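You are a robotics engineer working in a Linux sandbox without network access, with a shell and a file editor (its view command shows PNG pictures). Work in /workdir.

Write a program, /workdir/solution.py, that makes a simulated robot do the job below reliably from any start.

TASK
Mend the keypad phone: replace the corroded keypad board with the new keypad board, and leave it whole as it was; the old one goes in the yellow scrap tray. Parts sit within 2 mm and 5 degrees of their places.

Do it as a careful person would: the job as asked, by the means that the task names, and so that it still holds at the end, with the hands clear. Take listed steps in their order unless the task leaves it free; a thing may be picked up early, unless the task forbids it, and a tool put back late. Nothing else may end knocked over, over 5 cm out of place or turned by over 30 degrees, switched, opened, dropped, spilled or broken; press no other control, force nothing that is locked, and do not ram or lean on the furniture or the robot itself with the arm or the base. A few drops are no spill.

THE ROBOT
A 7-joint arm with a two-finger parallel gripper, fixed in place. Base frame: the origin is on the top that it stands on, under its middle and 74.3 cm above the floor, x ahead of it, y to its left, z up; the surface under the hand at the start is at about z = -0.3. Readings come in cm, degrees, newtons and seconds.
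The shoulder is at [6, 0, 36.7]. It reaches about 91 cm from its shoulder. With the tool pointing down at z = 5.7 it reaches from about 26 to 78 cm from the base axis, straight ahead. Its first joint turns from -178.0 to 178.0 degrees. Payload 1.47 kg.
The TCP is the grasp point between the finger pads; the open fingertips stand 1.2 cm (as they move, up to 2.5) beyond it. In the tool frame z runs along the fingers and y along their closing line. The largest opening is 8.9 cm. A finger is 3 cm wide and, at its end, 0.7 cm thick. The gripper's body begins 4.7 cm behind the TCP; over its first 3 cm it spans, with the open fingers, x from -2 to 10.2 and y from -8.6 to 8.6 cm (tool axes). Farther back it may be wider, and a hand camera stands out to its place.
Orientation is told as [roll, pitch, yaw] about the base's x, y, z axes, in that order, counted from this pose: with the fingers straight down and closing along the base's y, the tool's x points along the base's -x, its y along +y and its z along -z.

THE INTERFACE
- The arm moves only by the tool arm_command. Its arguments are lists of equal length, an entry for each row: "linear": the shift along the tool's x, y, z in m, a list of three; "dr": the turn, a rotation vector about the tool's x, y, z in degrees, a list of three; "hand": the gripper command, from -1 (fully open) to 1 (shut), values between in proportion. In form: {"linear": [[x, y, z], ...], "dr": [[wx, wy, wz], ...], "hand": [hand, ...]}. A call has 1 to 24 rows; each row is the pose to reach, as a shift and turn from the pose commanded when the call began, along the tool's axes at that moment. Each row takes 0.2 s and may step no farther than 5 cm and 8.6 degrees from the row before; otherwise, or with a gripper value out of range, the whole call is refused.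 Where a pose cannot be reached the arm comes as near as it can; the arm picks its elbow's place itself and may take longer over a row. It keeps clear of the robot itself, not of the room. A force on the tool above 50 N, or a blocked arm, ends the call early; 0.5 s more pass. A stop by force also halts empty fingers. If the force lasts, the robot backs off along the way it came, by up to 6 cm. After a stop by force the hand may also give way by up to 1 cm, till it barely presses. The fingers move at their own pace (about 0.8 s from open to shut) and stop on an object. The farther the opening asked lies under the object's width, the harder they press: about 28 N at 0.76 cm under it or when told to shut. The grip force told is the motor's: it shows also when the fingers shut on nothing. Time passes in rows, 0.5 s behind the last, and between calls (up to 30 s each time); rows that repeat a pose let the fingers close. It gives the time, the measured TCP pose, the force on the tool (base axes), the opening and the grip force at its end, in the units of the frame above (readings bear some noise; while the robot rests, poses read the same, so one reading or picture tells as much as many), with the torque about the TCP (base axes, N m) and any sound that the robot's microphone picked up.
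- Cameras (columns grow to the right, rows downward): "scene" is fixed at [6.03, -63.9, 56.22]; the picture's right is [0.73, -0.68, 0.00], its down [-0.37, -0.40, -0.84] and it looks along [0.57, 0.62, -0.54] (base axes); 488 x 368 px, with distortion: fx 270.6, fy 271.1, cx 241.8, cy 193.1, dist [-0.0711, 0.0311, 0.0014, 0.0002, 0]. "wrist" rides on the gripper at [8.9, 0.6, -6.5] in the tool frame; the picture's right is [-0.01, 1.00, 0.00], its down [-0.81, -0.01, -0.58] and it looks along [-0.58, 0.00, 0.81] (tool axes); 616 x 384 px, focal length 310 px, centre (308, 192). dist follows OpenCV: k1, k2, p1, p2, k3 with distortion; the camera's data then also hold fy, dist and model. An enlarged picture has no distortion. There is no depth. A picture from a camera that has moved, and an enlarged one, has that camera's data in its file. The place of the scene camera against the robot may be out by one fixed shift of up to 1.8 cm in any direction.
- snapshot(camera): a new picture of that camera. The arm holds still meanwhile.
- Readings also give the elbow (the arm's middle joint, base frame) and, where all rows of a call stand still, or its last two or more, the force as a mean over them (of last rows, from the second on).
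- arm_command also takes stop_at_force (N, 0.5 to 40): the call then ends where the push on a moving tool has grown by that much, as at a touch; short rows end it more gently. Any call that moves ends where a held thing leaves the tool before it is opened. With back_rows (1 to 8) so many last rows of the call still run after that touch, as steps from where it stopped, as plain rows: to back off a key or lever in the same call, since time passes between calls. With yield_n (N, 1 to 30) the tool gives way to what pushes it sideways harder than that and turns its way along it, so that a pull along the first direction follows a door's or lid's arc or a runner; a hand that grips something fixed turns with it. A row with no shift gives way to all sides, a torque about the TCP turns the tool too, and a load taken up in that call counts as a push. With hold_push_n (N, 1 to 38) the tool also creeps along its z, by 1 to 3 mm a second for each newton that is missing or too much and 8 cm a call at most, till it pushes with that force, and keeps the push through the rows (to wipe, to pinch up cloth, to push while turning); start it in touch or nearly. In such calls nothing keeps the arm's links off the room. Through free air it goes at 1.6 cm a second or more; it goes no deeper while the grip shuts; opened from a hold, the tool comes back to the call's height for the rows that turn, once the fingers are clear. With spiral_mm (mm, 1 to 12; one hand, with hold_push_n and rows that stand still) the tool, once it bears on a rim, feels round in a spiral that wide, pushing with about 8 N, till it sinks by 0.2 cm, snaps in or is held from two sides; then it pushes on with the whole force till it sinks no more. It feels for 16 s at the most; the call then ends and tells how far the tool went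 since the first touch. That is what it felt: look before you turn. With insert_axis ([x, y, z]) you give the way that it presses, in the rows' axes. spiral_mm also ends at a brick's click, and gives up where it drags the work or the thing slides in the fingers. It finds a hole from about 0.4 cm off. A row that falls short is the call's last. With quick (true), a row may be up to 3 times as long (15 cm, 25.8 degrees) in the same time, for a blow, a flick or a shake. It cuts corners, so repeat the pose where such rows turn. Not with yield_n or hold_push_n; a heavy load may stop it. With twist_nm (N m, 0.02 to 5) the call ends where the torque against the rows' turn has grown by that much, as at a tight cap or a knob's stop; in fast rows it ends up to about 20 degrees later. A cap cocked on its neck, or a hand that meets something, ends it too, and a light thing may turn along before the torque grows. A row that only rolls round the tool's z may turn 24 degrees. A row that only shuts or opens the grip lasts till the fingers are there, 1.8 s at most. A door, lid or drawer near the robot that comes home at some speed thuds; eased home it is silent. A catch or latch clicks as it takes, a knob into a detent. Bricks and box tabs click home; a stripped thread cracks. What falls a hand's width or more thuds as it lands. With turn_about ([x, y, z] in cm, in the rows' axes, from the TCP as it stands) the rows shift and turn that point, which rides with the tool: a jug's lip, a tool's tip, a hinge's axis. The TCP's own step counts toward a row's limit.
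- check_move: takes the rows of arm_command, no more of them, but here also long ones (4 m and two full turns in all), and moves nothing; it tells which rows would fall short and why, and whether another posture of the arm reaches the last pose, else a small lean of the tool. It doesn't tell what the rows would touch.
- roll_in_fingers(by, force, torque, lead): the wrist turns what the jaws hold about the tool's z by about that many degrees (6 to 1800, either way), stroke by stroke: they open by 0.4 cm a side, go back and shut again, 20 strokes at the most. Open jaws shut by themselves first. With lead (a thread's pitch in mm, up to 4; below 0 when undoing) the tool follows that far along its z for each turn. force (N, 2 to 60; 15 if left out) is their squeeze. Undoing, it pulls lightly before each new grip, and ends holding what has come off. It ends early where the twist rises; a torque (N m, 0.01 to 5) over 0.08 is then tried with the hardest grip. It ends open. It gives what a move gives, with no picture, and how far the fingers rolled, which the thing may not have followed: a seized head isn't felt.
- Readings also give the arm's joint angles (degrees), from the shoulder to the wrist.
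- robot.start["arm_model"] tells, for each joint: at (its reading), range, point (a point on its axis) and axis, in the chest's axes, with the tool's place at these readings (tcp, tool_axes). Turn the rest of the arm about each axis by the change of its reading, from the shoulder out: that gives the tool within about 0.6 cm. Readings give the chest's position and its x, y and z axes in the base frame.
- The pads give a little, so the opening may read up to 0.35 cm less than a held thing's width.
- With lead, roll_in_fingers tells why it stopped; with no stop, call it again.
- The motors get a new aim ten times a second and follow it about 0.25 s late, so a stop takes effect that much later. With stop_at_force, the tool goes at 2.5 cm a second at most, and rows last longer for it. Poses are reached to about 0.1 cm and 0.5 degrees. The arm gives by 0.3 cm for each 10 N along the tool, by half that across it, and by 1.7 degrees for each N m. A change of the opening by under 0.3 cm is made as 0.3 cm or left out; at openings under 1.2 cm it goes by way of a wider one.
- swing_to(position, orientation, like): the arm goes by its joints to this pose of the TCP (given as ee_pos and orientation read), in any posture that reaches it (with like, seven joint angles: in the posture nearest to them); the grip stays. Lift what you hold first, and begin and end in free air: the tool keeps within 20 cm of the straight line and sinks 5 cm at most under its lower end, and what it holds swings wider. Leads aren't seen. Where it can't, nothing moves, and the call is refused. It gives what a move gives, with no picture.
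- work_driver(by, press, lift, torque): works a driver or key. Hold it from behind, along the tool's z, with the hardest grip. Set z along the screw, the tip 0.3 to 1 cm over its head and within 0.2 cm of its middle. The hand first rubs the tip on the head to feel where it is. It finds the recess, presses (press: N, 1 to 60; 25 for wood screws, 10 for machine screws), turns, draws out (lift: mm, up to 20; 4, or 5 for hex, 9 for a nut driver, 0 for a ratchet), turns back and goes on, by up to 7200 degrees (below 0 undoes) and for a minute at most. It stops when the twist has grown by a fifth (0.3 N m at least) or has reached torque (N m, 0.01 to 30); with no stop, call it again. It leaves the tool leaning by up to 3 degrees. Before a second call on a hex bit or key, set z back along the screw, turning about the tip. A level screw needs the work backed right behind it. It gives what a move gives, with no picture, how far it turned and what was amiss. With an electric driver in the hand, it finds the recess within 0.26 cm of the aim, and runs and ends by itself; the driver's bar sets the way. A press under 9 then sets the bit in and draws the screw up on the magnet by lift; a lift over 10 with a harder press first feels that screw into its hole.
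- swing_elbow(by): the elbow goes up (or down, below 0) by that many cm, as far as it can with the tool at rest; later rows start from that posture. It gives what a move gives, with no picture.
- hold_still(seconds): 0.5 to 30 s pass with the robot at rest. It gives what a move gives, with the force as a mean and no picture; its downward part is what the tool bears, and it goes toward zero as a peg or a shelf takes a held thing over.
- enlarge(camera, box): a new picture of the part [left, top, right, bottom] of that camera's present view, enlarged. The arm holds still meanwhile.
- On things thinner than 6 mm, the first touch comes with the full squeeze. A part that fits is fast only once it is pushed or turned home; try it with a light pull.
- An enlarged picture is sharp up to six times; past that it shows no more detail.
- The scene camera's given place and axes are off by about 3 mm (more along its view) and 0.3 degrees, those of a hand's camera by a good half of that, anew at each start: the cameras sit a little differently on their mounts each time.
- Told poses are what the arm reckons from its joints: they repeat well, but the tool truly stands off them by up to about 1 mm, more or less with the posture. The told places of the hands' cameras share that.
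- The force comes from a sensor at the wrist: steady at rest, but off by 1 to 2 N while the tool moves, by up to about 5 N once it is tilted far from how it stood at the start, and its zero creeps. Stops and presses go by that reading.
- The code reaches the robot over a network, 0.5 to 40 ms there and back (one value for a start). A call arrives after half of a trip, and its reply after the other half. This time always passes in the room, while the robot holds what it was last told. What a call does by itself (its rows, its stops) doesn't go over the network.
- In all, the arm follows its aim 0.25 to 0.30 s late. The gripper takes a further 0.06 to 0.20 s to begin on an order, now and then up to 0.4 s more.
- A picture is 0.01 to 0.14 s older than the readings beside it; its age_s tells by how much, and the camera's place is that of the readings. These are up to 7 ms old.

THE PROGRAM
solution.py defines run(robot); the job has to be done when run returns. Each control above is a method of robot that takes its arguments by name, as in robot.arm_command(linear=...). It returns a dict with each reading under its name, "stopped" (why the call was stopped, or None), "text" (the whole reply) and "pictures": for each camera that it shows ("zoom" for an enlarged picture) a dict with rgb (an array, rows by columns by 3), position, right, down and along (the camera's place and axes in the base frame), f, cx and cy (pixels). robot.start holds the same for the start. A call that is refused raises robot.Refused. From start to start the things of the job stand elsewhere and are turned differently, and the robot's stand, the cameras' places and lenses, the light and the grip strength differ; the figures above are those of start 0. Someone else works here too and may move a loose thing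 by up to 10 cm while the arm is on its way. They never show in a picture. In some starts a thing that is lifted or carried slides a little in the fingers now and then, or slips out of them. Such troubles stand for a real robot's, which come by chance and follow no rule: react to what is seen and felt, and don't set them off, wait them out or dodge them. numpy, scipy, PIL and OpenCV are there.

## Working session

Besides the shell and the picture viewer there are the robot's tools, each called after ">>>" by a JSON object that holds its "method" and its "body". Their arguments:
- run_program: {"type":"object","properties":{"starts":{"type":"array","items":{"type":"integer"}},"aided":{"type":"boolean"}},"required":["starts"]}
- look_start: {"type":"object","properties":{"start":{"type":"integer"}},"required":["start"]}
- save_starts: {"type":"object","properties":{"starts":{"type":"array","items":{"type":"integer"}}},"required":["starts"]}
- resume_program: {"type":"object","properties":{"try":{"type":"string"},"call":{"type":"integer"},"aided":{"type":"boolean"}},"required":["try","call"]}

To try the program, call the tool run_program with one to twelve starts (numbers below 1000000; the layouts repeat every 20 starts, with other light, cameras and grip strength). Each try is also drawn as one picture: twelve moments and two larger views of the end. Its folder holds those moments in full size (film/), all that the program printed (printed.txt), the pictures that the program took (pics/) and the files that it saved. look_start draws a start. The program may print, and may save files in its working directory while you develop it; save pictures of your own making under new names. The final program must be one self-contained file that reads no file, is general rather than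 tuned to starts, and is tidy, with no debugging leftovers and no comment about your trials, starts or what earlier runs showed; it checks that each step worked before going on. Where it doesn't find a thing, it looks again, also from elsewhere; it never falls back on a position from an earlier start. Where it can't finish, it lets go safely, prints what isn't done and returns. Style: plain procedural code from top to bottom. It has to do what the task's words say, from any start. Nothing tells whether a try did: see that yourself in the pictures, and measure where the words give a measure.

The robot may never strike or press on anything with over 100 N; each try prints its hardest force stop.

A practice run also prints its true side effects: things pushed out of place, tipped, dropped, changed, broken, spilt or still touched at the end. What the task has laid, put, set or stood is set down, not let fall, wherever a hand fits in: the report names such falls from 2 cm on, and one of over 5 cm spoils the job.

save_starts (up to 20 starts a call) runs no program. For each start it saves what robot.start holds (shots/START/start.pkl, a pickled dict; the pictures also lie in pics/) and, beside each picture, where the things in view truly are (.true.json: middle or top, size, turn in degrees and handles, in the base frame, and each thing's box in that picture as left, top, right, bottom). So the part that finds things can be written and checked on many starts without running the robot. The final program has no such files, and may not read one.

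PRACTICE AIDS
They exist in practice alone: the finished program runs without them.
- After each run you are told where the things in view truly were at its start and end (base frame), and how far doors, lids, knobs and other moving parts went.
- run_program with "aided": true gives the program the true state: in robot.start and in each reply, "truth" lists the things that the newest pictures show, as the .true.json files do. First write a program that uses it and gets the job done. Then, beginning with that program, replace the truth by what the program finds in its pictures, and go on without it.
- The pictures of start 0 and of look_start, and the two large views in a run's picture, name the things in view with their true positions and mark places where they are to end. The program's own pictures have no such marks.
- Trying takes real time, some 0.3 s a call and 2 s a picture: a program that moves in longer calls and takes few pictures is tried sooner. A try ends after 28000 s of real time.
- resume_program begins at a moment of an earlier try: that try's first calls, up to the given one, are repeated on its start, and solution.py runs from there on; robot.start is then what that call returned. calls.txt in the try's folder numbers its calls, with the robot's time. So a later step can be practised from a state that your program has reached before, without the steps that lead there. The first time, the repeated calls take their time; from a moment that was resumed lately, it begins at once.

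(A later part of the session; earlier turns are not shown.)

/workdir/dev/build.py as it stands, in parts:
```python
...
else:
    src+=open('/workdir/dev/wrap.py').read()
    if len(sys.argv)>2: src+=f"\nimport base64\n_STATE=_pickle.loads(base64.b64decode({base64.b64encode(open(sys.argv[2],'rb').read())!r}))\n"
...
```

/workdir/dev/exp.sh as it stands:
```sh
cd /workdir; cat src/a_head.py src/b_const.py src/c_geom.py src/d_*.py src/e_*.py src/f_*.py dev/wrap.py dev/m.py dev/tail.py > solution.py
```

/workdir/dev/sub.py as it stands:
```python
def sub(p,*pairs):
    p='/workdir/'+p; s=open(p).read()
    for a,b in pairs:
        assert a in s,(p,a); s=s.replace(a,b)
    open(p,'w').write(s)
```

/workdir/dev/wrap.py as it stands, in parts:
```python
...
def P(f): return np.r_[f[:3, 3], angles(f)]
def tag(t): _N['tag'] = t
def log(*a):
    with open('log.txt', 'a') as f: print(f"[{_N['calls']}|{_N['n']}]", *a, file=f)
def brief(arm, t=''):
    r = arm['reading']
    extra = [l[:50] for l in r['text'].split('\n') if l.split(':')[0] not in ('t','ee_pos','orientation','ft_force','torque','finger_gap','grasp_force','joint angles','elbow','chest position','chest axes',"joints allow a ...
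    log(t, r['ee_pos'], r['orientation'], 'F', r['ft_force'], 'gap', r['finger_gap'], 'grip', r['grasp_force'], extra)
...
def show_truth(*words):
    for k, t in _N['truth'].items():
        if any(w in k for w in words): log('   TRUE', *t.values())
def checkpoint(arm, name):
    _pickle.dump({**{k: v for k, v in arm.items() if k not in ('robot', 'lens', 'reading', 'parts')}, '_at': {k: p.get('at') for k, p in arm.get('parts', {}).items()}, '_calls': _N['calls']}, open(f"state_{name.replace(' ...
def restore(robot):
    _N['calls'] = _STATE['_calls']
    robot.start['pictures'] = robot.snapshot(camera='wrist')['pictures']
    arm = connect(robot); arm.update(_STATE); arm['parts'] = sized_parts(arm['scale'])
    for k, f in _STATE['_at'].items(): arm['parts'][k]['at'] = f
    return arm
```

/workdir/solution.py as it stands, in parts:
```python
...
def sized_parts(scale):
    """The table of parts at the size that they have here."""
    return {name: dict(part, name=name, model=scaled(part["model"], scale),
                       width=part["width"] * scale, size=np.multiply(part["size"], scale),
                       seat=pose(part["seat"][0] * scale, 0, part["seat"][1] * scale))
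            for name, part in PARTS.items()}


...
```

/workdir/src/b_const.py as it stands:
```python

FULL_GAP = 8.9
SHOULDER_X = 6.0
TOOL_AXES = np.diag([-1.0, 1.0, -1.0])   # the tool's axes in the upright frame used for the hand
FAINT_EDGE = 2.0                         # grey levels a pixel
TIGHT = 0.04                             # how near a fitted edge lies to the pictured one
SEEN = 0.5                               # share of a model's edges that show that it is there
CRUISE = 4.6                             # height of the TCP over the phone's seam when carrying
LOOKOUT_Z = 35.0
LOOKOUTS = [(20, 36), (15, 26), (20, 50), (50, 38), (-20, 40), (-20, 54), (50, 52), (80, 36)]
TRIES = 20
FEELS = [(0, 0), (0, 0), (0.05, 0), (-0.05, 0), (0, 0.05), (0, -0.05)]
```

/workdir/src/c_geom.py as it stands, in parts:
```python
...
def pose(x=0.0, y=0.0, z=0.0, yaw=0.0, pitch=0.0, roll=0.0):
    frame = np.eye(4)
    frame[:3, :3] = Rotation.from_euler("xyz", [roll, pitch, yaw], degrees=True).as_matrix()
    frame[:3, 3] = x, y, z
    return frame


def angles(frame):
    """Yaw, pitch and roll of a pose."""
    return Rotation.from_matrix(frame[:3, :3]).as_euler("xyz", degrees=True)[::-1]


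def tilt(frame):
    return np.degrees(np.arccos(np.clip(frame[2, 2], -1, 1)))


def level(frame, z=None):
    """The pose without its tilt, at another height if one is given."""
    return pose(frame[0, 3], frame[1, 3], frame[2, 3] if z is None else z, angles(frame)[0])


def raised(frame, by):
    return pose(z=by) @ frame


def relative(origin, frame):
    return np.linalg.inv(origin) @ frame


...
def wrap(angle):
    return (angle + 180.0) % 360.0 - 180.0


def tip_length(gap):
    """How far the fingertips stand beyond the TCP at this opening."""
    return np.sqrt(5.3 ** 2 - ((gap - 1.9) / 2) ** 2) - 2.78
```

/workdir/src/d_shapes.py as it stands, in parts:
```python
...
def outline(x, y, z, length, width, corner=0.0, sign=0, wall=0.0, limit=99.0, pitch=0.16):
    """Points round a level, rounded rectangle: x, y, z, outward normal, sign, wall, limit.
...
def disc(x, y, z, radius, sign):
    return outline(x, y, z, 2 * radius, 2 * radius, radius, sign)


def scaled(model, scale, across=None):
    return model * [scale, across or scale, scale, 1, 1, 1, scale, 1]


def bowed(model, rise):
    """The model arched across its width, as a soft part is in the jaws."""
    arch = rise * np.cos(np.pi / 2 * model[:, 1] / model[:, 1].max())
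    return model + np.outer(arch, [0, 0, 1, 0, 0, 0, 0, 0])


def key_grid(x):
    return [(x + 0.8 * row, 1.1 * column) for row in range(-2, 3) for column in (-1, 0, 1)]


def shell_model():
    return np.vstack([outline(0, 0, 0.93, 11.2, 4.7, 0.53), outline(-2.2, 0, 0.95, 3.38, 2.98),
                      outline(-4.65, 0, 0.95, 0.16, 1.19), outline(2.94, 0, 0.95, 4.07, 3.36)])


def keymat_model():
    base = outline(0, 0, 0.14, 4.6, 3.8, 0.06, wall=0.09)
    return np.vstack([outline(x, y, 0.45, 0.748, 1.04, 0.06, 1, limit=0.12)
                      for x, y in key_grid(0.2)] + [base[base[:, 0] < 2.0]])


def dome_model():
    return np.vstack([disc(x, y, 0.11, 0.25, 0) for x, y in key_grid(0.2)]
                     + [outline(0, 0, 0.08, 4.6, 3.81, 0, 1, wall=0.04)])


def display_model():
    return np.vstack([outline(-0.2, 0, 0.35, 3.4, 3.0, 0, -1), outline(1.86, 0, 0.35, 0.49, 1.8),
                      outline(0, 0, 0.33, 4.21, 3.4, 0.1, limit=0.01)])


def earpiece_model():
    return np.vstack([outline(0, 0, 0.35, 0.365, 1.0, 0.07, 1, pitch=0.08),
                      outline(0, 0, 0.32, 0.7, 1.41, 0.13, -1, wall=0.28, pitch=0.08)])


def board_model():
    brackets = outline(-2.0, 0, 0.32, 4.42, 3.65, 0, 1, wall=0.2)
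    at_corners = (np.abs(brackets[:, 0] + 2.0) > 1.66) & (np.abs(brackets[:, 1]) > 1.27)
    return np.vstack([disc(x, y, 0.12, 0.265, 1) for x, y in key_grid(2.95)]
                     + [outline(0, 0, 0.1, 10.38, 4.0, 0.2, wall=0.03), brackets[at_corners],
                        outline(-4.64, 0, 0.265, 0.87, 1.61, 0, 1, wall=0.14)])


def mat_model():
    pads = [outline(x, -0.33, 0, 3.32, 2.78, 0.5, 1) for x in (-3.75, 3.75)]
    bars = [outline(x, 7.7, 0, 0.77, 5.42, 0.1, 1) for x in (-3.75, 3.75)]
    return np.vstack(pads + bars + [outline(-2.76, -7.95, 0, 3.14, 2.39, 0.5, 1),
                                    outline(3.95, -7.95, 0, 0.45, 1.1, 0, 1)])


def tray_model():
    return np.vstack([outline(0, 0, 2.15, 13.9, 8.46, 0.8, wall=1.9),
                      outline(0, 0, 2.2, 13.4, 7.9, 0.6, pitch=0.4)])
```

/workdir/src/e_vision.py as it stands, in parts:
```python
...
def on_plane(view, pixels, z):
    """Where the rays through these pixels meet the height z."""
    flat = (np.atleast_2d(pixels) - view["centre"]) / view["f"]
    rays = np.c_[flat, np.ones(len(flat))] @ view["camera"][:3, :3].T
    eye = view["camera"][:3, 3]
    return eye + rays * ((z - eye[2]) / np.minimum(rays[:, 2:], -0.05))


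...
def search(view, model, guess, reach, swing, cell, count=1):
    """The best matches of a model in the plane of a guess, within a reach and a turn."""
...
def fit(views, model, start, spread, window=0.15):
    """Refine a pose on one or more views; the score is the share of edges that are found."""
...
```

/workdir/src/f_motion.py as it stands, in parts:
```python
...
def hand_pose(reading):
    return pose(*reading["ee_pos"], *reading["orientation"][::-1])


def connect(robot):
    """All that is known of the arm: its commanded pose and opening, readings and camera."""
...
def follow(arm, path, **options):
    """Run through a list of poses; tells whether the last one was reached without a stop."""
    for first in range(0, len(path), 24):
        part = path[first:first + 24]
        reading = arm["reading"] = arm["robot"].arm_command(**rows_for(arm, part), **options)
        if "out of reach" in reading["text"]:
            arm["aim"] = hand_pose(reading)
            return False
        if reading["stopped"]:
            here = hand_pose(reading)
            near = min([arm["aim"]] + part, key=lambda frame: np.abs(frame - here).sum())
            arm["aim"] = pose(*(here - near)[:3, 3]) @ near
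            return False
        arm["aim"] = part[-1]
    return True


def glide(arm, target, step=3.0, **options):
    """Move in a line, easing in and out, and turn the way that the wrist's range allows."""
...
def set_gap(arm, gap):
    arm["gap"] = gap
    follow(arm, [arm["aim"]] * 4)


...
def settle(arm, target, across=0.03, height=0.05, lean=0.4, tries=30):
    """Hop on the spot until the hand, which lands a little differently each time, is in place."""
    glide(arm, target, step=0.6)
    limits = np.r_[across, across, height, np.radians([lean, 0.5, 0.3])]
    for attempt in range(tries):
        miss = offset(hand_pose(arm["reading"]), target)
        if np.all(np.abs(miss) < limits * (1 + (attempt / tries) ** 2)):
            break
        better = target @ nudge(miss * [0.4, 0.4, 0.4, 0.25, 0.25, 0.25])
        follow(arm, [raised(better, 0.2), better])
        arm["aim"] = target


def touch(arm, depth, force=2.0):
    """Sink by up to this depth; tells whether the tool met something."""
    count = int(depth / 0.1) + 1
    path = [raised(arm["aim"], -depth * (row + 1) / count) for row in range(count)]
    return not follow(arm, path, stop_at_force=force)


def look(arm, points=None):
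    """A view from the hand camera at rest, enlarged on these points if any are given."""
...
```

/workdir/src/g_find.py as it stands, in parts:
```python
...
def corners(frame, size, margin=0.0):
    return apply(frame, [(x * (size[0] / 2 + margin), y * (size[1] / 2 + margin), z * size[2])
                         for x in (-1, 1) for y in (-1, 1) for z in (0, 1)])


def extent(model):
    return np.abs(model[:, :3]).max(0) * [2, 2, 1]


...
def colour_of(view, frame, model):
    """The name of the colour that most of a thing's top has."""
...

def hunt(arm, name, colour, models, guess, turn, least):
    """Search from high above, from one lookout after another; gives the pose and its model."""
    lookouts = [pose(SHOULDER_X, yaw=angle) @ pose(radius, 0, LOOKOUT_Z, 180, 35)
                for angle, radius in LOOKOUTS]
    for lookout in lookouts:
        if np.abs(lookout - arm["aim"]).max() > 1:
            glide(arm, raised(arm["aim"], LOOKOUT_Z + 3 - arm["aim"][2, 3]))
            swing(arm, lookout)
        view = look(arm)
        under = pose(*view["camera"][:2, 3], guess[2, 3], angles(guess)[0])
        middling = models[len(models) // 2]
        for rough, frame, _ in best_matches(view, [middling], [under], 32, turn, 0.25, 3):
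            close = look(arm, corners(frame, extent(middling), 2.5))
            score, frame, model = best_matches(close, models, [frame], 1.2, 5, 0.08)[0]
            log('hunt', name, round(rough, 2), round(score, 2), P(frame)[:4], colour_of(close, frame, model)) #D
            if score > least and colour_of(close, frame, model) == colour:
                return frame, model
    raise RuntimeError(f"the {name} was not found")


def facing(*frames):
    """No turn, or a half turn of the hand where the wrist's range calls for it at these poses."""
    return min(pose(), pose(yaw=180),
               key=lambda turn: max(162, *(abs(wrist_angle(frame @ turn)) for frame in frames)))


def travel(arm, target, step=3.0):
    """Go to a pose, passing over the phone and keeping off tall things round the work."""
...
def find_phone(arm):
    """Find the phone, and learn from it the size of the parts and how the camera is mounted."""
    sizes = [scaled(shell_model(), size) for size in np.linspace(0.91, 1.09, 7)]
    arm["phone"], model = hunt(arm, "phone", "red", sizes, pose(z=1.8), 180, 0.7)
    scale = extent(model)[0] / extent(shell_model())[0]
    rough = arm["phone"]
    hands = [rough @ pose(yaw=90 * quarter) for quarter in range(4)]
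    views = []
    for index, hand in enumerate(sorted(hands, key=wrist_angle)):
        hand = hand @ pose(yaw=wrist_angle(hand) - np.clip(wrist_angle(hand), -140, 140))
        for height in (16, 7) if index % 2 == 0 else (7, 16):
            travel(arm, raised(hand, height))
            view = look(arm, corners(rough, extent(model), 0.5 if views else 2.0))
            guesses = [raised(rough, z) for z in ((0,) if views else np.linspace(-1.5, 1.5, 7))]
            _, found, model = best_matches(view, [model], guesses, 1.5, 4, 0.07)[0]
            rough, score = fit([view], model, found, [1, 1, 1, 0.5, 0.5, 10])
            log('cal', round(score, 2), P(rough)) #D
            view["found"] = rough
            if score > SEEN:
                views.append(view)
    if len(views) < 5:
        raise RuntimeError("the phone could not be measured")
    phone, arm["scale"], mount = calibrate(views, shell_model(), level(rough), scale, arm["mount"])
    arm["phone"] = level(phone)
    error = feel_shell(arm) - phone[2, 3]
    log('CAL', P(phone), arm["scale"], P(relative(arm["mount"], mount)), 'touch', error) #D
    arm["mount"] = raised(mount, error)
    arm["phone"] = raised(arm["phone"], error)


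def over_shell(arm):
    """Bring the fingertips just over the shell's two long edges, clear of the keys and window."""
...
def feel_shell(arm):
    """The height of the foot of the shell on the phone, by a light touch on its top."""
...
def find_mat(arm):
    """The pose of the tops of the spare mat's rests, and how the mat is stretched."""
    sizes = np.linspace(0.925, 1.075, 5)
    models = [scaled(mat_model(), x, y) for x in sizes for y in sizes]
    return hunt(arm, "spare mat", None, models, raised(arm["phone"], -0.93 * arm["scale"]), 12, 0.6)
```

```bash
cd /workdir && cp -r src /tmp/src_bak1 && cat > src/d_table.py <<'E'


# Each part at its nominal size.
#   seat: its x and z in the phone; depth: how far it sinks past the tops of its guides
#   rest: its place on the spare mat
#   width, room, squeeze: between the gripped faces; how much wider and narrower the jaws go
#   grips: x, height and pitch of the fingertips, in its seat, on a rest and on a flat top
#   soft: it bends, so it takes only the lightest grip
#   sink: how far the hand may go on past the part's place to feel it land
#   seen: the share of its edges that shows that it is there
BITE = (0, -0.04, 10)
BOARD = dict(size=(10.4, 4.0, 0.3), seat=(0, 0.3), depth=0.45, width=4.0, room=0.7, squeeze=0.25,
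             grips=[(0, -0.18, 0), (0, -0.18, 0), BITE], soft=False, sink=0.4)
PARTS = {
    "front shell": dict(
        model=shell_model(), size=(11.2, 4.7, 0.95), seat=(0, 0), depth=1.0, rest=(0, 7.7, 0),
        width=4.7, room=1.1, squeeze=0.9, grips=[(0, 0.16, 0)] * 3, soft=False, sink=0.4, seen=0.5),
    "keymat": dict(
        model=keymat_model(), size=(4.6, 3.8, 0.5), seat=(2.75, 0.52), depth=0.3,
        rest=(-3.75, -0.33, 0), width=3.27, room=0.8, squeeze=0.06, grips=[(0.2, 0.2, 0)] * 3,
        soft=True, sink=0.05, seen=0.5),
    "dome sheet": dict(
        model=dome_model(), size=(4.6, 3.8, 0.12), seat=(2.75, 0.42), depth=0.6,
        rest=(3.75, -0.33, 0), width=3.8, room=0.6, squeeze=0.08, grips=[BITE, (0, -0.18, 0), BITE],
        soft=True, sink=-0.14, seen=0.5),
    "display": dict(
        model=display_model(), size=(4.2, 3.4, 0.35), seat=(-2.0, 0.42), depth=0.22,
        rest=(-2.76, -7.95, 0), width=3.4, room=0.8, squeeze=0.25, grips=[(0, 0.07, 0)] * 3,
        soft=False, sink=0.4, seen=0.5),
    "earpiece": dict(
        model=earpiece_model(), size=(0.7, 1.4, 0.35), seat=(-4.64, 0.42), depth=0.2,
        rest=(1.0, -5.0, -0.75), width=1.4, room=0.6, squeeze=0.25,
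        grips=[(-0.25, 0.165, -11)] + [(-0.25, 0.115, -11)] * 2, soft=False, sink=0.4, seen=0.5),
    "old board": dict(BOARD, model=board_model(), seen=0.4),
    "new board": dict(BOARD, model=np.vstack([board_model(), contacts_model()]), seen=0.5),
}
ON_BOARD = ["earpiece", "display", "dome sheet", "keymat"]
E
cat > src/h_handle.py <<'E'


# ---------------------------------------------------------------- looking at parts

def parts_in(phone, scale):
    """The table of parts at the size that they have here, each at its seat in the phone."""
    parts = {}
    for name, part in PARTS.items():
        seat = phone @ pose(part["seat"][0] * scale, 0, part["seat"][1] * scale)
        parts[name] = dict(part, name=name, model=scaled(part["model"], scale), seat=seat, at=seat,
                           width=part["width"] * scale, size=np.multiply(part["size"], scale))
    return parts


def apart(part, frame, other):
    """How far the corners of a part lie apart at two poses, sideways and in height."""
    change = corners(relative(frame, other), part["size"]) - corners(pose(), part["size"])
    return np.hypot(change[:, 0], change[:, 1]).max(), np.abs(change[:, 2]).max()


def measure(views, part, guess, reach, bows=(0,)):
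    """A part's pose near a guess, and its score. What the views cannot tell is kept as guessed."""
    cell = 0.03 if part["size"][0] < 6 else 0.05
    spread = [1, 1, 1e-3 if len(views) == 1 else 0.5, 0.01, 0.01, 10]
    matches = []
    for model in (bowed(part["model"], bow) for bow in bows):
        for _, frame in search(views[-1], model, guess, reach, 8, cell, 2):
            matches.append((*fit(views, model, frame, spread), model))
    plain, plain_score, model = max(matches, key=lambda match: match[1])
    free, free_score = fit(views, model, plain, [1, 1, 0.5, 8, 8, 10])
    log('  measure', part['name'], len(views), P(relative(guess, plain))[:4], round(plain_score, 2), 'free', P(relative(guess, free)), round(free_score, 2), 'bow', round((model - part['model']).max(), 2)) #D
    differs = apart(part, plain, free)[1] > 0.1 or tilt(relative(plain, free)) > 4.5
    if differs and free_score > plain_score + (0.06 if part["size"][0] > 2 else 0.12):
        return free, free_score
    return plain, plain_score


def inspect(arm, part, guess):
    """Look closely, from three places, at where a part is thought to lie."""
    tag(part['name'].split()[-1] + '_insp') #D
    over = level(guess, max(guess[2, 3] + 5.5, arm["phone"][2, 3] + CRUISE)) @ facing(guess)
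    inward = -np.sign(relative(arm["phone"], over)[1, 3] + 3)
    aside = pose(*(5 * inward * arm["phone"][:3, 1])) @ over
    views = []
    for hand in (over, aside, over @ pose(x=4)):
        travel(arm, hand)
        views.append(look(arm, corners(guess, part["size"], 0.8)))
    return measure(views, part, level(guess), 0.8)


def glance(arm, part, guess, bows=(0,)):
    """A part's pose and score near a guess, as seen from where the hand is."""
    return measure([look(arm, corners(guess, part["size"], 0.8))], part, guess, 0.5, bows)


def in_hand(arm, part, held):
    """How a part sits between the jaws, given how it should; None if it is not there."""
    bows = np.arange(0, 0.31, 0.05) if part["soft"] else (0,)
    frame, score = glance(arm, part, hand_pose(arm["reading"]) @ held, bows)
    seen = relative(hand_pose(arm["reading"]), frame)
    yaw, pitch, _ = angles(seen)
    if score < part["seen"] or not jaws_fit(arm, part):
        return None
    return pose(seen[0, 3], 0, seen[2, 3], 180 * round(yaw / 180), pitch)


def locate(arm, part):
    """Bring a part's pose up to date."""
    frame, score = inspect(arm, part, part["at"])
    log('LOCATE', part['name'], P(relative(part['at'], frame)), round(score, 2)); show_truth(part['name'].split()[-1]) #D
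    if score < part["seen"]:
        raise RuntimeError(f"the {part['name']} was not found")
    if tilt(frame) < 1 and abs(frame[2, 3] - part["at"][2, 3]) < 0.15:
        frame[2, 3] = (frame[2, 3] + part["at"][2, 3]) / 2
    part["at"] = frame


# ---------------------------------------------------------------- moving parts

def jaws_fit(arm, part):
    """Whether the opening and the grip force are those of a hold on this part."""
    spare = arm["reading"]["finger_gap"] - part["width"]
    if part["soft"]:
        return -0.2 < spare < 0.08 and arm["reading"]["grasp_force"] < 8
    return abs(spare) < 0.1


def grip_pose(arm, part, turn):
    """Where the hand goes to grip a part as it lies, and whether that is a bite at its edges."""
    frame, seat = part["at"], part["seat"]
    seated = np.linalg.norm((frame - seat)[:3, 3]) < 1
    on_rest = abs(frame[2, 3] - arm["mat"]["at"][2, 3]) < 0.25 and tilt(frame) < 3
    grip = part["grips"][0 if seated else 1 if on_rest else 2]
    x, height, pitch = grip
    base = level(frame, seat[2, 3]) if seated and grip == BITE else frame
    corner = pose(-FINGER_WIDTH / 2 * np.sign(pitch), 0, tip_length(part["width"]))
    return base @ pose(x, 0, height, 0, pitch) @ corner @ turn, grip == BITE and tilt(frame) < 3


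def feel_top(arm, part, hand):
    """Set the depth of a bite by a touch on the part's top.

    The pads are rounded at their ends, so only their lower corners catch a thin part's edges.
    """
    set_gap(arm, 1.0)
    if not touch(arm, 1.8):
        return hand
    rest(arm)
    felt = arm["reading"]["ee_pos"][2] - tip_length(1.0) + tip_length(part["width"])
    log('   top', round(felt - hand[2, 3], 3)) #D
    glide(arm, raised(hand, 1.5), 0.4)
    return raised(hand, np.clip(felt - BITE_DEPTH - hand[2, 3], -0.12, 0.12))


def rehearse_grip(arm, wide, narrow):
    """The jaws stop in steps that shift with each full opening: find steps that suit a soft part."""
    for attempt in range(20):
        set_gap(arm, wide)
        set_gap(arm, narrow)
        if abs(arm["reading"]["finger_gap"] - narrow) < 0.018 + 0.001 * attempt:
            break
        set_gap(arm, FULL_GAP - 0.13 * attempt)
    log('  rehearsed', attempt, round(narrow, 3), arm["reading"]["finger_gap"]) #D


def let_go(arm, part):
    set_gap(arm, part["width"] + 0.45)
    glide(arm, raised(arm["aim"], 1.5), 0.4)


def lift_alone(arm):
    """Lift a part off the board's pins; tells whether the board and its display stayed down."""
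    display = arm["parts"]["display"]
    before, first_score = glance(arm, display, display["at"])
    for _ in range(2):
        glide(arm, raised(arm["aim"], 0.33), 0.1)
        after, score = glance(arm, display, before)
        if score < 0.7 * first_score or apart(display, before, after)[1] > 0.15:
            log('  BOARD CAME UP'); show_truth('keypad board') #D
            return False
    return True


def pick(arm, part, turn, attempt):
    """Grip a part and lift it clear; gives its pose in the hand, or None if that failed."""
    tag(part['name'].split()[-1] + '_pick') #D
    wide, narrow = part["width"] + part["room"], part["width"] - part["squeeze"]
    hand, bite = grip_pose(arm, part, turn)
    travel(arm, raised(hand, 1.5))
    if bite:
        hand = feel_top(arm, part, hand)
    hand = raised(hand, (0, -0.02, 0.02)[attempt % 3])
    if part["soft"]:
        rehearse_grip(arm, wide, narrow)
    set_gap(arm, wide)
    settle(arm, raised(hand, 1.0), 0.05, 0.1)
    if touch(arm, 0.9, 4.0):
        brief(arm, 'BLOCKED') #D
        glide(arm, raised(hand, 1.5), 0.4)
        return None
    settle(arm, hand, 0.025, 0.02, 0.25)
    log('   miss', P(relative(hand, hand_pose(arm['reading']))), arm['reading']['joint angles']) #D
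    set_gap(arm, narrow)
    brief(arm, f"grip {part['width'] - arm['reading']['finger_gap']:.3f} {arm['reading']['ee_pos'][2] - hand[2, 3]:.3f}") #D
    held = relative(hand_pose(arm["reading"]), part["at"])
    on_pins = part["soft"] and apart(part, part["seat"], part["at"])[0] < 1
    if jaws_fit(arm, part) and (not on_pins or lift_alone(arm)):
        glide(arm, raised(hand, 1.1), 0.2)
        held = in_hand(arm, part, held)
        brief(arm, 'up'); show_truth(part['name'].split()[-1]) #D
        if held is not None:
            return held
    log('  PICK FAILED') #D
    touch(arm, max(0, arm["aim"][2, 3] - hand[2, 3]), 1.5)
    let_go(arm, part)
    return None


def put(arm, part, held, target, snug):
    """Set a held part down and let it go. In a snug seat, feel about until it goes all the way."""
    tag(part['name'].split()[-1] + '_put') #D
    hover = part["depth"] + 0.15
    part["at"] = target
    for shift in FEELS:
        travel(arm, raised(target @ np.linalg.inv(held), hover + 0.4), 1.5)
        seen = in_hand(arm, part, held)
        held = held if seen is None else seen
        if seen is None: log('  LOST'); show_truth(part['name'].split()[-1]) #D
        settle(arm, raised(target @ pose(*shift) @ np.linalg.inv(held), hover), 0.02 if snug else 0.1)
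        log('   hover', P(relative(target, hand_pose(arm['reading']) @ held)), arm['reading']['joint angles']) #D
        touch(arm, hover + part["sink"], 1.5)
        brief(arm, 'down') #D
        rest(arm)
        height = relative(target, hand_pose(arm["reading"]) @ held)[2, 3]
        log('   at', P(relative(target, hand_pose(arm["reading"]) @ held))) #D
        if seen is None or not snug or height < part["depth"] / 2:
            break
    let_go(arm, part)


def transfer(arm, name, target, tolerance):
    """Move a part to a pose, trying again until it is seen to lie there."""
    part = arm["parts"][name]
    checkpoint(arm, name) #D
    locate(arm, part)
    for attempt in range(TRIES):
        held = pick(arm, part, facing(part["at"], target), attempt)
        if held is not None:
            put(arm, part, held, target, tolerance < 0.55)
        locate(arm, part)
        log('TRANSFER', name, attempt, P(relative(target, part["at"]))) #D
        if max(apart(part, target, part["at"])) < tolerance and tilt(part["at"]) < 3:
            return
    raise RuntimeError(f"the {name} could not be put in its place")
E
cat > src/i_run.py <<'E'


# ---------------------------------------------------------------- the job

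def press_shell(arm):
    """Press the shell, harder each time, until it stands as low as it did at the start."""
    for force in (12, 20, 28, 35, 40, 40):
        over_shell(arm)
        touch(arm, 2.2, 2.0)
        touch(arm, 2.2, force)
        brief(arm, 'press') #D
        glide(arm, raised(arm["aim"], 2.5), 0.4)
        proud = feel_shell(arm) - arm["phone"][2, 3]
        log('SHELL', force, proud) #D
        if proud < 0.06:
            return
    raise RuntimeError("the front shell did not snap shut")


def mend(arm):
    find_phone(arm)
    phone, scale = arm["phone"], arm["scale"]
    parts = arm["parts"] = parts_in(phone, scale)
    shell, board = parts["front shell"], parts["new board"]
    mat, mat_edges = find_mat(arm)
    arm["mat"] = {"at": mat}
    stretch = np.r_[extent(mat_edges)[:2] / extent(mat_model())[:2], 1]
    tray, _ = hunt(arm, "scrap tray", [scaled(tray_model(), scale)], raised(phone, -2.1 * scale), 90, 0.78)
    board["at"], _ = hunt(arm, "new board", [board["model"]], raised(phone, -scale), 180, 0.68)

    for name in ["front shell"] + ON_BOARD[::-1]:
        transfer(arm, name, mat @ pose(*(parts[name]["rest"] * stretch)), 0.6)
        mat = arm["mat"]["at"] = level(mat, shell["at"][2, 3])
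    transfer(arm, "old board", raised(tray, 0.4) @ facing(tray) @ facing(phone), 2.5)
    transfer(arm, "new board", board["seat"], 0.15)
    for name in ON_BOARD:
        transfer(arm, name, board["at"] @ relative(board["seat"], parts[name]["seat"]), 0.15)
        if name != "keymat":
            locate(arm, board)
    transfer(arm, "front shell", phone, 0.5)
    checkpoint(arm, 'press') #D
    press_shell(arm)
    locate(arm, shell)


def run(robot):
    arm = connect(robot)
    try:
        mend(arm)
        print("The phone is mended and the corroded board is in the scrap tray.")
    except RuntimeError as problem:
        print(f"Not done: {problem}.")
    glide(arm, raised(arm["aim"], 15))
E
python - <<'E'
import sys,re; sys.path.insert(0,'/workdir/dev')
from sub import sub
sub('src/b_const.py',("SEEN = 0.5                               # share of a model's edges that show that it is there\n","BITE_DEPTH = 0.14                        # how far the fingertips go below a thin part's top\n"),("SHOULDER_X","FINGER_WIDTH = 3.0\nSHOULDER_X"))
sub('src/d_shapes.py',("""    return np.vstack([disc(x, y, 0.12, 0.265, 1) for x, y in key_grid(2.95)]
                     + [outline(0, 0, 0.1, 10.38, 4.0, 0.2, wall=0.03), brackets[at_corners],
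                        outline(-4.64, 0, 0.265, 0.87, 1.61, 0, 1, wall=0.14)])
""","""    return np.vstack([outline(0, 0, 0.1, 10.38, 4.0, 0.2, wall=0.03), brackets[at_corners],
                      outline(-4.64, 0, 0.265, 0.87, 1.61, 0, 1, wall=0.14)])


def contacts_model():
    return np.vstack([disc(x, y, 0.12, 0.265, 1) for x, y in key_grid(2.95)])
"""))
s=open('/workdir/src/g_find.py').read()
s=re.sub(r'def colour_of.*?\n\n\n(?=def hunt)','',s,flags=re.S); open('/workdir/src/g_find.py','w').write(s)
s=open('/workdir/src/e_vision.py').read()
s=re.sub(r'def on_plane.*?\n\n\n(?=def camera_pose)','',s,flags=re.S); open('/workdir/src/e_vision.py','w').write(s.rstrip('\n')+'\n')
sub('src/g_find.py',("name, colour, models","name, models"),(", colour_of(close, frame, model)) #D",") #D"),
 ("            if score > least and colour_of(close, frame, model) == colour:","            if score > least:"),
 ("            close = look(arm, corners(frame, extent(middling), 2.5))\n","""            if "phone" in arm and np.linalg.norm((frame - arm["phone"])[:2, 3]) < 6:
                continue
            close = look(arm, corners(frame, extent(middling), 2.5))
"""),
 ('"phone", "red", sizes, pose(z=1.8), 180, 0.7)','"phone", sizes, pose(z=1.8), 180, 0.78)'),("score > SEEN","score > 0.5"),('"spare mat", None, models','"spare mat", models'))
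sub('src/f_motion.py',("""    follow(arm, [arm["aim"]] * 4)
""","""    aim = arm["aim"]
    for _ in range(3):
        if follow(arm, [aim] * 4):
            break
"""),
("""    glide(arm, target, step=0.6)
    limits""","""    unloaded = np.array(arm["reading"]["ft_force"])
    glide(arm, target, step=0.6)
    limits"""),
("""        if np.all(np.abs(miss) < limits * (1 + (attempt / tries) ** 2)):
""","""        touching = np.linalg.norm(arm["reading"]["ft_force"] - unloaded) > 2.5
        if touching or np.all(np.abs(miss) < limits * (1 + (attempt / tries) ** 2)):
"""),
("[raised(better, 0.2), better])","[raised(better, 0.2), better, better])"),
("""            here = hand_pose(reading)
""","""            if 'asked' not in reading['text']: brief(arm, 'STOPPED') #D
            here = hand_pose(reading)
"""),
("""            arm["aim"] = hand_pose(reading)
""","""            brief(arm, 'REACH') #D
            arm["aim"] = hand_pose(reading)
"""))
sub('dev/wrap.py',("sized_parts(arm['scale'])","parts_in(arm['phone'], arm['scale'])"),("'mean force')]","'mean force', 'stops so far')]"),("if any(w in k for w in words):","if any(w in k for w in words) and 'mat' not in k.split() and 'speaker' not in k:"))
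E
python dev/build.py dev
```

```text
(no output)
```

>>> {"method": "run_program", "body": {"starts": [0,1,2,3,4,5,6,8,9,12,15,16], "aided": true}}

```text
start 0: the program ran to its end; ended at 1367 s after 1074 calls; force stops 0; side effects: none; picture: runs/035_start0/film.png
truly, at the start (base frame, cm): new keypad board middle [64.6, 26.2, 1.1], turned -6.0 degrees; rubber keymat middle [48.1, 23.6, 2.5], turned -6.0 degrees; red front shell middle [45.3, 23.8, 2.2], turned -6.0 degrees; yellow scrap tray top [52.1, 10.1, 0.1], turned 15.0 degrees; spare parts mat middle [26.5, 26.6, 0.2], turned -6.0 degrees; keypad phone leaflet middle [47.9, 49.7, 13.8], turned -6.0 degrees
truly, at the end (base frame, cm): new keypad board middle [64.6, 26.2, 1.1], turned -6.0 degrees; small display middle [43.3, 24.0, 2.4], turned -5.0 degrees; white dome sheet middle [48.1, 23.5, 2.2], turned -6.0 degrees; rubber keymat middle [22.6, 26.6, 1.1], turned -5.0 degrees; red front shell middle [27.2, 33.6, 1.3], turned -5.0 degrees; corroded keypad board middle [45.3, 23.8, 2.3], turned -6.0 degrees; yellow scrap tray top [52.1, 10.1, 0.1], turned 15.0 degrees; yellow scrap tray middle [52.1, 10.1, 0.8], turned 15.0 degrees; circuit board mat middle [65.0, 29.5, 0.3], turned -6.0 degrees; keypad phone leaflet middle [47.9, 49.7, 13.8], turned -6.0 degrees; spare parts mat middle [26.5, 26.6, 0.2], turned -6.0 degrees
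Not done: the dome sheet could not be put in its place.

start 1: the program ran to its end; ended at 716 s after 590 calls; force stops 0; side effects: none; picture: runs/035_start1/film.png
truly, at the start (base frame, cm): new keypad board middle [42.1, 1.3, 1.2], turned -133.0 degrees; rubber keymat middle [50.7, 17.9, 2.7], turned -128.0 degrees; red front shell middle [52.4, 20.2, 2.4], turned -128.0 degrees; yellow scrap tray top [35.1, 20.5, 0.1], turned -151.0 degrees; yellow scrap tray middle [35.1, 20.5, 0.9], turned -151.0 degrees
truly, at the end (base frame, cm): new keypad board middle [52.4, 20.1, 2.5], turned -128.0 degrees; oblong earpiece middle [57.3, 38.4, 0.4], turned -127.0 degrees; small display middle [60.8, 41.4, 1.1], turned -129.0 degrees; white dome sheet middle [62.1, 31.5, 1.0], turned -128.0 degrees; rubber keymat middle [67.1, 37.8, 1.2], turned -129.0 degrees; red front shell middle [70.6, 29.6, 1.5], turned -129.0 degrees; corroded keypad board middle [35.1, 20.5, 0.4], turned -152.0 degrees; yellow scrap tray top [35.1, 20.5, 0.1], turned -151.0 degrees; spare parts mat middle [65.0, 34.5, 0.4], turned -128.0 degrees; small parts mat middle [77.0, 49.8, 0.3], turned -128.0 degrees; yellow scrap tray middle [35.1, 20.5, 0.9], turned -151.0 degrees; keypad phone leaflet middle [72.6, 2.3, 12.5], turned -129.0 degrees; circuit board mat middle [44.7, -1.2, 0.4], turned -133.0 degrees
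Not done: the earpiece was not found.

start 2: the program crashed; ended at 2 s after 4 calls; force stops 0; side effects: none; picture: runs/035_start2/film.png
truly, at the start (base frame, cm): new keypad board middle [31.5, -3.5, 1.1], turned -141.0 degrees; rubber keymat middle [42.3, 10.9, 2.7], turned -138.0 degrees; red front shell middle [44.5, 12.9, 2.3], turned -138.0 degrees; yellow scrap tray top [22.1, 6.6, 0.0], turned -116.0 degrees; keypad phone leaflet middle [62.1, -6.6, 12.8], turned -139.0 degrees; circuit board mat middle [33.8, -6.4, 0.2], turned -141.0 degrees
truly, at the end (base frame, cm): new keypad board middle [31.5, -3.5, 1.1], turned -141.0 degrees; rubber keymat middle [42.3, 10.9, 2.7], turned -138.0 degrees; red front shell middle [44.5, 12.9, 2.3], turned -138.0 degrees; yellow scrap tray top [22.1, 6.6, 0.0], turned -116.0 degrees; keypad phone leaflet middle [62.1, -6.6, 12.8], turned -139.0 degrees; circuit board mat middle [33.8, -6.4, 0.2], turned -141.0 degrees
Traceback (most recent call last):
  File "solution.py", line 964, in run
    _run(_Spy(robot))
    ~~~~^^^^^^^^^^^^^
  File "solution.py", line 910, in run
    mend(arm)
    ~~~~^^^^^
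  File "solution.py", line 882, in mend
    find_phone(arm)
    ~~~~~~~~~~^^^^^
  File "solution.py", line 595, in find_phone
    arm["phone"], model = hunt(arm, "phone", sizes, pose(z=1.8), 180, 0.78)
                          ~~~~^^^^^^^^^^^^^^^^^^^^^^^^^^^^^^^^^^^^^^^^^^^^^
  File "solution.py", line 553, in hunt
    swing(arm, lookout)
    ~~~~~^^^^^^^^^^^^^^
  File "solution.py", line 472, in swing
    arm["reading"] = arm["robot"].swing_to(
                     ~~~~~~~~~~~~~~~~~~~~~^
  File "solution.py", line 945, in call
    r = v(**kw); _N['calls'] += 1; self._note(r); return r
Refused: it found no way there; nothing moved

start 3: the program ran to its end; ended at 862 s after 709 calls; force stops 0; side effects: none; picture: runs/035_start3/film.png
truly, at the start (base frame, cm): new keypad board middle [35.0, 3.2, 1.0], turned -128.0 degrees; rubber keymat middle [44.7, 19.8, 2.4], turned -129.0 degrees; red front shell middle [46.4, 21.9, 2.0], turned -129.0 degrees; yellow scrap tray top [26.1, 23.4, -0.1], turned -117.0 degrees; yellow scrap tray middle [26.1, 23.4, 0.6], turned -117.0 degrees; spare parts mat middle [59.1, 36.1, 0.1], turned -129.0 degrees; vibration motor middle [61.1, 55.7, 1.0], turned -129.0 degrees
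truly, at the end (base frame, cm): new keypad board middle [46.4, 21.9, 2.1], turned -129.0 degrees; oblong earpiece middle [49.2, 25.4, 2.2], turned -129.0 degrees; small display middle [47.6, 23.4, 2.2], turned -129.0 degrees; white dome sheet middle [44.7, 19.8, 2.1], turned -129.0 degrees; rubber keymat middle [60.9, 39.0, 0.9], turned -129.0 degrees; red front shell middle [65.3, 31.0, 1.1], turned -129.0 degrees; corroded keypad board middle [26.1, 23.4, 0.2], turned -117.0 degrees; yellow scrap tray top [26.1, 23.4, -0.1], turned -117.0 degrees; yellow scrap tray middle [26.1, 23.4, 0.6], turned -117.0 degrees; circuit board mat middle [38.0, 0.9, 0.2], turned -128.0 degrees; keypad phone leaflet middle [67.7, 4.7, 13.1], turned -129.0 degrees; spare parts mat middle [59.1, 36.1, 0.1], turned -129.0 degrees
Not done: the new board was not found.

start 4: the program ran to its end; ended at 1376 s after 1114 calls; force stops 0; side effects: none; picture: runs/035_start4/film.png
truly, at the start (base frame, cm): new keypad board middle [68.7, 28.7, 0.9], turned -1.0 degrees; rubber keymat middle [48.3, 24.7, 2.4], turned -1.0 degrees; red front shell middle [45.6, 24.7, 2.1], turned -1.0 degrees; yellow scrap tray top [60.2, 16.4, 0.0], turned 10.0 degrees; yellow scrap tray middle [60.2, 16.4, 0.6], turned 10.0 degrees
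truly, at the end (base frame, cm): new keypad board middle [45.6, 24.8, 2.1], turned -1.0 degrees; oblong earpiece middle [41.2, 24.8, 2.2], turned -1.0 degrees; small display middle [43.7, 24.8, 2.2], turned -1.0 degrees; white dome sheet middle [48.3, 24.7, 2.1], turned 0.0 degrees; rubber keymat middle [23.1, 25.8, 1.0], turned -1.0 degrees; red front shell middle [26.8, 34.0, 1.2], turned -1.0 degrees; corroded keypad board middle [60.3, 16.3, 0.2], turned -170.0 degrees; yellow scrap tray top [60.2, 16.4, 0.0], turned 10.0 degrees; yellow scrap tray middle [60.2, 16.4, 0.7], turned 10.0 degrees; circuit board mat middle [68.8, 32.4, 0.2], turned -1.0 degrees; keypad phone leaflet middle [48.0, 52.2, 12.0], turned -1.0 degrees; spare parts mat middle [26.7, 26.1, 0.2], turned -1.0 degrees
Not done: the new board was not found.

start 5: the program ran to its end; ended at 248 s after 192 calls; force stops 0; side effects: none; picture: runs/035_start5/film.png
truly, at the start (base frame, cm): new keypad board middle [36.7, 3.0, 1.2], turned -132.0 degrees; rubber keymat middle [47.5, 17.8, 2.4], turned -134.0 degrees; red front shell middle [49.3, 19.6, 2.1], turned -134.0 degrees; yellow scrap tray top [29.6, 29.8, 0.1], turned -161.0 degrees; yellow scrap tray middle [29.6, 29.8, 0.8], turned -161.0 degrees
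truly, at the end (base frame, cm): new keypad board middle [36.7, 3.0, 1.2], turned -132.0 degrees; oblong earpiece middle [52.3, 22.7, 2.2], turned -134.0 degrees; small display middle [50.6, 21.0, 2.2], turned -134.0 degrees; white dome sheet middle [47.5, 17.8, 2.1], turned -135.0 degrees; rubber keymat middle [47.5, 17.8, 2.4], turned -134.0 degrees; red front shell middle [68.7, 27.2, 1.4], turned -135.0 degrees; corroded keypad board middle [49.3, 19.6, 2.2], turned -134.0 degrees; yellow scrap tray top [29.6, 29.8, 0.1], turned -161.0 degrees; spare parts mat middle [63.3, 32.5, 0.4], turned -134.0 degrees; camera bezel middle [72.6, 42.7, 1.0], turned -134.0 degrees; narrow cover plate middle [80.6, 41.7, 1.0], turned -134.0 degrees; small parts mat middle [76.9, 46.5, 0.3], turned -134.0 degrees; link ribbon middle [85.3, 38.3, 1.1], turned -134.0 degrees; charging board middle [80.5, 50.8, 1.1], turned -134.0 degrees; wide cover plate middle [84.8, 46.0, 1.0], turned -134.0 degrees; keypad phone leaflet middle [70.3, 2.1, 13.8], turned -135.0 degrees
Not done: the keymat was not found.

start 6: the program ran to its end; ended at 161 s after 132 calls; force stops 0; side effects: none; picture: runs/035_start6/film.png
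truly, at the start (base frame, cm): new keypad board middle [26.8, -6.6, 1.1], turned -139.0 degrees; rubber keymat middle [38.6, 6.6, 2.4], turned -140.0 degrees; red front shell middle [40.6, 8.3, 2.1], turned -140.0 degrees; yellow scrap tray top [25.9, 10.2, 0.0], turned -137.0 degrees; yellow scrap tray middle [25.9, 10.2, 0.7], turned -137.0 degrees; spare parts mat middle [55.7, 19.9, 0.2], turned -140.0 degrees; circuit board mat middle [29.1, -9.2, 0.2], turned -139.0 degrees; selfie camera middle [62.6, 33.9, 1.0], turned -140.0 degrees; camera bezel middle [66.1, 29.3, 0.9], turned -140.0 degrees
truly, at the end (base frame, cm): new keypad board middle [26.8, -6.6, 1.1], turned -139.0 degrees; rubber keymat middle [38.6, 6.6, 2.4], turned -140.0 degrees; red front shell middle [40.6, 8.3, 2.1], turned -140.0 degrees; yellow scrap tray top [25.9, 10.2, 0.0], turned -137.0 degrees
Not done: the new board was not found.

start 8: the program ran to its end; ended at 610 s after 478 calls; force stops 0; side effects: none; picture: runs/035_start8/film.png
truly, at the start (base frame, cm): new keypad board middle [64.9, 32.1, 1.1], turned 8.0 degrees; rubber keymat middle [47.8, 26.5, 2.5], turned 3.0 degrees; red front shell middle [45.0, 26.4, 2.2], turned 3.0 degrees; yellow scrap tray top [63.7, 10.3, 0.0], turned 19.0 degrees; copper heat plate middle [11.5, 31.7, 0.9], turned 3.0 degrees; camera bezel middle [11.5, 25.4, 0.9], turned 3.0 degrees; link ribbon middle [5.9, 37.1, 1.0], turned 3.0 degrees; spare parts mat middle [25.9, 26.5, 0.2], turned 3.0 degrees; selfie camera middle [11.5, 19.9, 1.0], turned 3.0 degrees; small parts mat middle [6.5, 25.6, 0.2], turned 3.0 degrees; keypad phone leaflet middle [43.6, 53.1, 12.4], turned 2.0 degrees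; bare phone chassis middle [-14.0, 23.6, 1.2], turned 3.0 degrees; smartphone leaflet middle [-15.3, 50.9, 12.4], turned 3.0 degrees
truly, at the end (base frame, cm): new keypad board middle [64.9, 32.1, 1.1], turned 8.0 degrees; oblong earpiece middle [27.5, 21.4, 0.3], turned 4.0 degrees; small display middle [23.8, 18.3, 0.9], turned 3.0 degrees; white dome sheet middle [29.8, 26.3, 0.8], turned 3.0 degrees; rubber keymat middle [22.3, 25.9, 1.0], turned 3.0 degrees; red front shell middle [25.7, 34.1, 1.2], turned 3.0 degrees; corroded keypad board middle [52.1, 20.9, 1.5], turned -49.0 degrees; yellow scrap tray top [63.7, 10.3, 0.0], turned 19.0 degrees; yellow scrap tray middle [63.7, 10.3, 0.7], turned 19.0 degrees; circuit board mat middle [64.5, 35.3, 0.3], turned 8.0 degrees; spare parts mat middle [25.9, 26.5, 0.2], turned 3.0 degrees
Not done: the old board was not found.

start 9: the program ran to its end; ended at 772 s after 647 calls; force stops 0; side effects: none; picture: runs/035_start9/film.png
truly, at the start (base frame, cm): new keypad board middle [32.2, -7.2, 1.4], turned -137.0 degrees; rubber keymat middle [41.2, 6.9, 2.9], turned -137.0 degrees; red front shell middle [43.2, 8.8, 2.6], turned -137.0 degrees; yellow scrap tray top [24.6, 10.4, 0.4], turned -156.0 degrees; yellow scrap tray middle [24.6, 10.4, 1.1], turned -156.0 degrees; spare parts mat middle [57.7, 21.2, 0.6], turned -137.0 degrees; circuit board mat middle [34.6, -9.7, 0.5], turned -137.0 degrees; keypad phone leaflet middle [59.8, -12.7, 13.9], turned -135.0 degrees; camera bezel middle [67.6, 31.2, 1.3], turned -137.0 degrees
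truly, at the end (base frame, cm): new keypad board middle [43.2, 8.8, 2.7], turned -137.0 degrees; oblong earpiece middle [46.7, 12.1, 2.7], turned -137.0 degrees; small display middle [44.7, 10.3, 2.7], turned -137.0 degrees; white dome sheet middle [41.2, 6.9, 2.6], turned -137.0 degrees; rubber keymat middle [60.0, 24.1, 1.4], turned -137.0 degrees; red front shell middle [62.8, 15.6, 1.6], turned -137.0 degrees; corroded keypad board middle [24.6, 10.5, 0.6], turned -157.0 degrees; yellow scrap tray top [24.6, 10.4, 0.4], turned -156.0 degrees; yellow scrap tray middle [24.6, 10.4, 1.1], turned -156.0 degrees; circuit board mat middle [34.6, -9.7, 0.5], turned -137.0 degrees; keypad phone leaflet middle [59.8, -12.7, 13.9], turned -135.0 degrees; spare parts mat middle [57.7, 21.2, 0.6], turned -137.0 degrees; camera bezel middle [67.6, 31.2, 1.3], turned -137.0 degrees
Not done: the new board was not found.

start 12: the program ran to its end; ended at 1168 s after 898 calls; force stops 0; side effects: none; picture: runs/035_start12/film.png
truly, at the start (base frame, cm): new keypad board middle [42.3, -1.8, 1.4], turned -137.0 degrees; rubber keymat middle [52.3, 10.8, 2.6], turned -136.0 degrees; red front shell middle [54.1, 12.6, 2.3], turned -136.0 degrees; yellow scrap tray top [28.5, 9.0, 0.2], turned -140.0 degrees; yellow scrap tray middle [28.5, 9.0, 0.9], turned -140.0 degrees; spare parts mat middle [68.4, 25.2, 0.5], turned -136.0 degrees
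truly, at the end (base frame, cm): new keypad board middle [54.2, 12.6, 2.4], turned -136.0 degrees; oblong earpiece middle [57.3, 15.7, 2.4], turned -136.0 degrees; small display middle [55.5, 13.9, 2.4], turned -136.0 degrees; white dome sheet middle [52.3, 10.8, 2.3], turned -136.0 degrees; rubber keymat middle [71.1, 28.4, 1.3], turned -136.0 degrees; red front shell middle [73.4, 20.2, 1.5], turned -135.0 degrees; corroded keypad board middle [28.5, 9.1, 0.5], turned -141.0 degrees; yellow scrap tray top [28.5, 9.1, 0.2], turned -140.0 degrees; circuit board mat middle [44.7, -4.4, 0.5], turned -137.0 degrees; keypad phone leaflet middle [69.9, -7.9, 12.2], turned -137.0 degrees; yellow scrap tray middle [28.5, 9.1, 0.9], turned -140.0 degrees; spare parts mat middle [68.4, 25.2, 0.5], turned -136.0 degrees
Not done: the new board was not found.

start 15: the program ran to its end; ended at 1102 s after 885 calls; force stops 0; side effects: none; picture: runs/035_start15/film.png
truly, at the start (base frame, cm): new keypad board middle [71.1, 22.1, 0.6], turned -3.0 degrees; rubber keymat middle [52.7, 21.5, 2.1], turned -7.0 degrees; red front shell middle [50.0, 21.8, 1.7], turned -7.0 degrees; yellow scrap tray top [69.0, 4.3, -0.4], turned -27.0 degrees
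truly, at the end (base frame, cm): new keypad board middle [50.0, 21.8, 1.8], turned -7.0 degrees; oblong earpiece middle [45.4, 22.3, 1.8], turned -7.0 degrees; small display middle [48.0, 22.0, 1.8], turned -7.0 degrees; white dome sheet middle [52.7, 21.5, 1.7], turned -7.0 degrees; rubber keymat middle [27.5, 25.1, 0.6], turned -7.0 degrees; red front shell middle [32.2, 32.8, 0.8], turned -7.0 degrees; corroded keypad board middle [69.0, 4.1, -0.2], turned -28.0 degrees; yellow scrap tray top [69.0, 4.3, -0.4], turned -27.0 degrees; circuit board mat middle [71.2, 25.8, -0.2], turned -3.0 degrees; keypad phone leaflet middle [52.9, 48.4, 12.4], turned -8.0 degrees; yellow scrap tray middle [69.0, 4.3, 0.3], turned -27.0 degrees; spare parts mat middle [31.3, 25.0, -0.2], turned -7.0 degrees; camera bezel middle [17.5, 26.2, 0.5], turned -7.0 degrees; copper heat plate middle [18.6, 32.4, 0.5], turned -7.0 degrees
Not done: the new board was not found.

start 16: the program ran to its end; ended at 1154 s after 902 calls; force stops 0; side effects: none; picture: runs/035_start16/film.png
truly, at the start (base frame, cm): new keypad board middle [72.5, -22.7, 0.8], turned -40.0 degrees; rubber keymat middle [60.1, -14.1, 2.2], turned -44.0 degrees; red front shell middle [58.2, -12.3, 1.9], turned -44.0 degrees; yellow scrap tray top [61.2, -33.5, -0.2], turned -42.0 degrees
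truly, at the end (base frame, cm): new keypad board middle [58.2, -12.3, 2.0], turned -44.0 degrees; oblong earpiece middle [41.7, -6.5, 0.1], turned -43.0 degrees; small display middle [38.3, -2.3, 0.8], turned -43.0 degrees; white dome sheet middle [47.4, -1.2, 0.7], turned -43.0 degrees; rubber keymat middle [42.4, 3.5, 0.9], turned -43.0 degrees; red front shell middle [50.0, 6.5, 1.1], turned -43.0 degrees; corroded keypad board middle [61.3, -33.5, 0.0], turned 136.0 degrees; spare parts mat middle [45.1, 1.5, 0.0], turned -44.0 degrees; camera bezel middle [34.8, 10.8, 0.6], turned -44.0 degrees; copper heat plate middle [39.2, 15.0, 0.6], turned -44.0 degrees; loudspeaker box middle [30.6, 14.7, 0.7], turned -44.0 degrees; small parts mat middle [31.0, 14.9, 0.0], turned -44.0 degrees; narrow cover plate middle [35.5, 18.5, 0.6], turned -44.0 degrees; link ribbon middle [38.6, 23.0, 0.7], turned -44.0 degrees; large camera module middle [23.1, 14.6, 0.8], turned -44.0 degrees; charging board middle [26.7, 18.5, 0.7], turned -44.0 degrees
Not done: the earpiece was not found.
```

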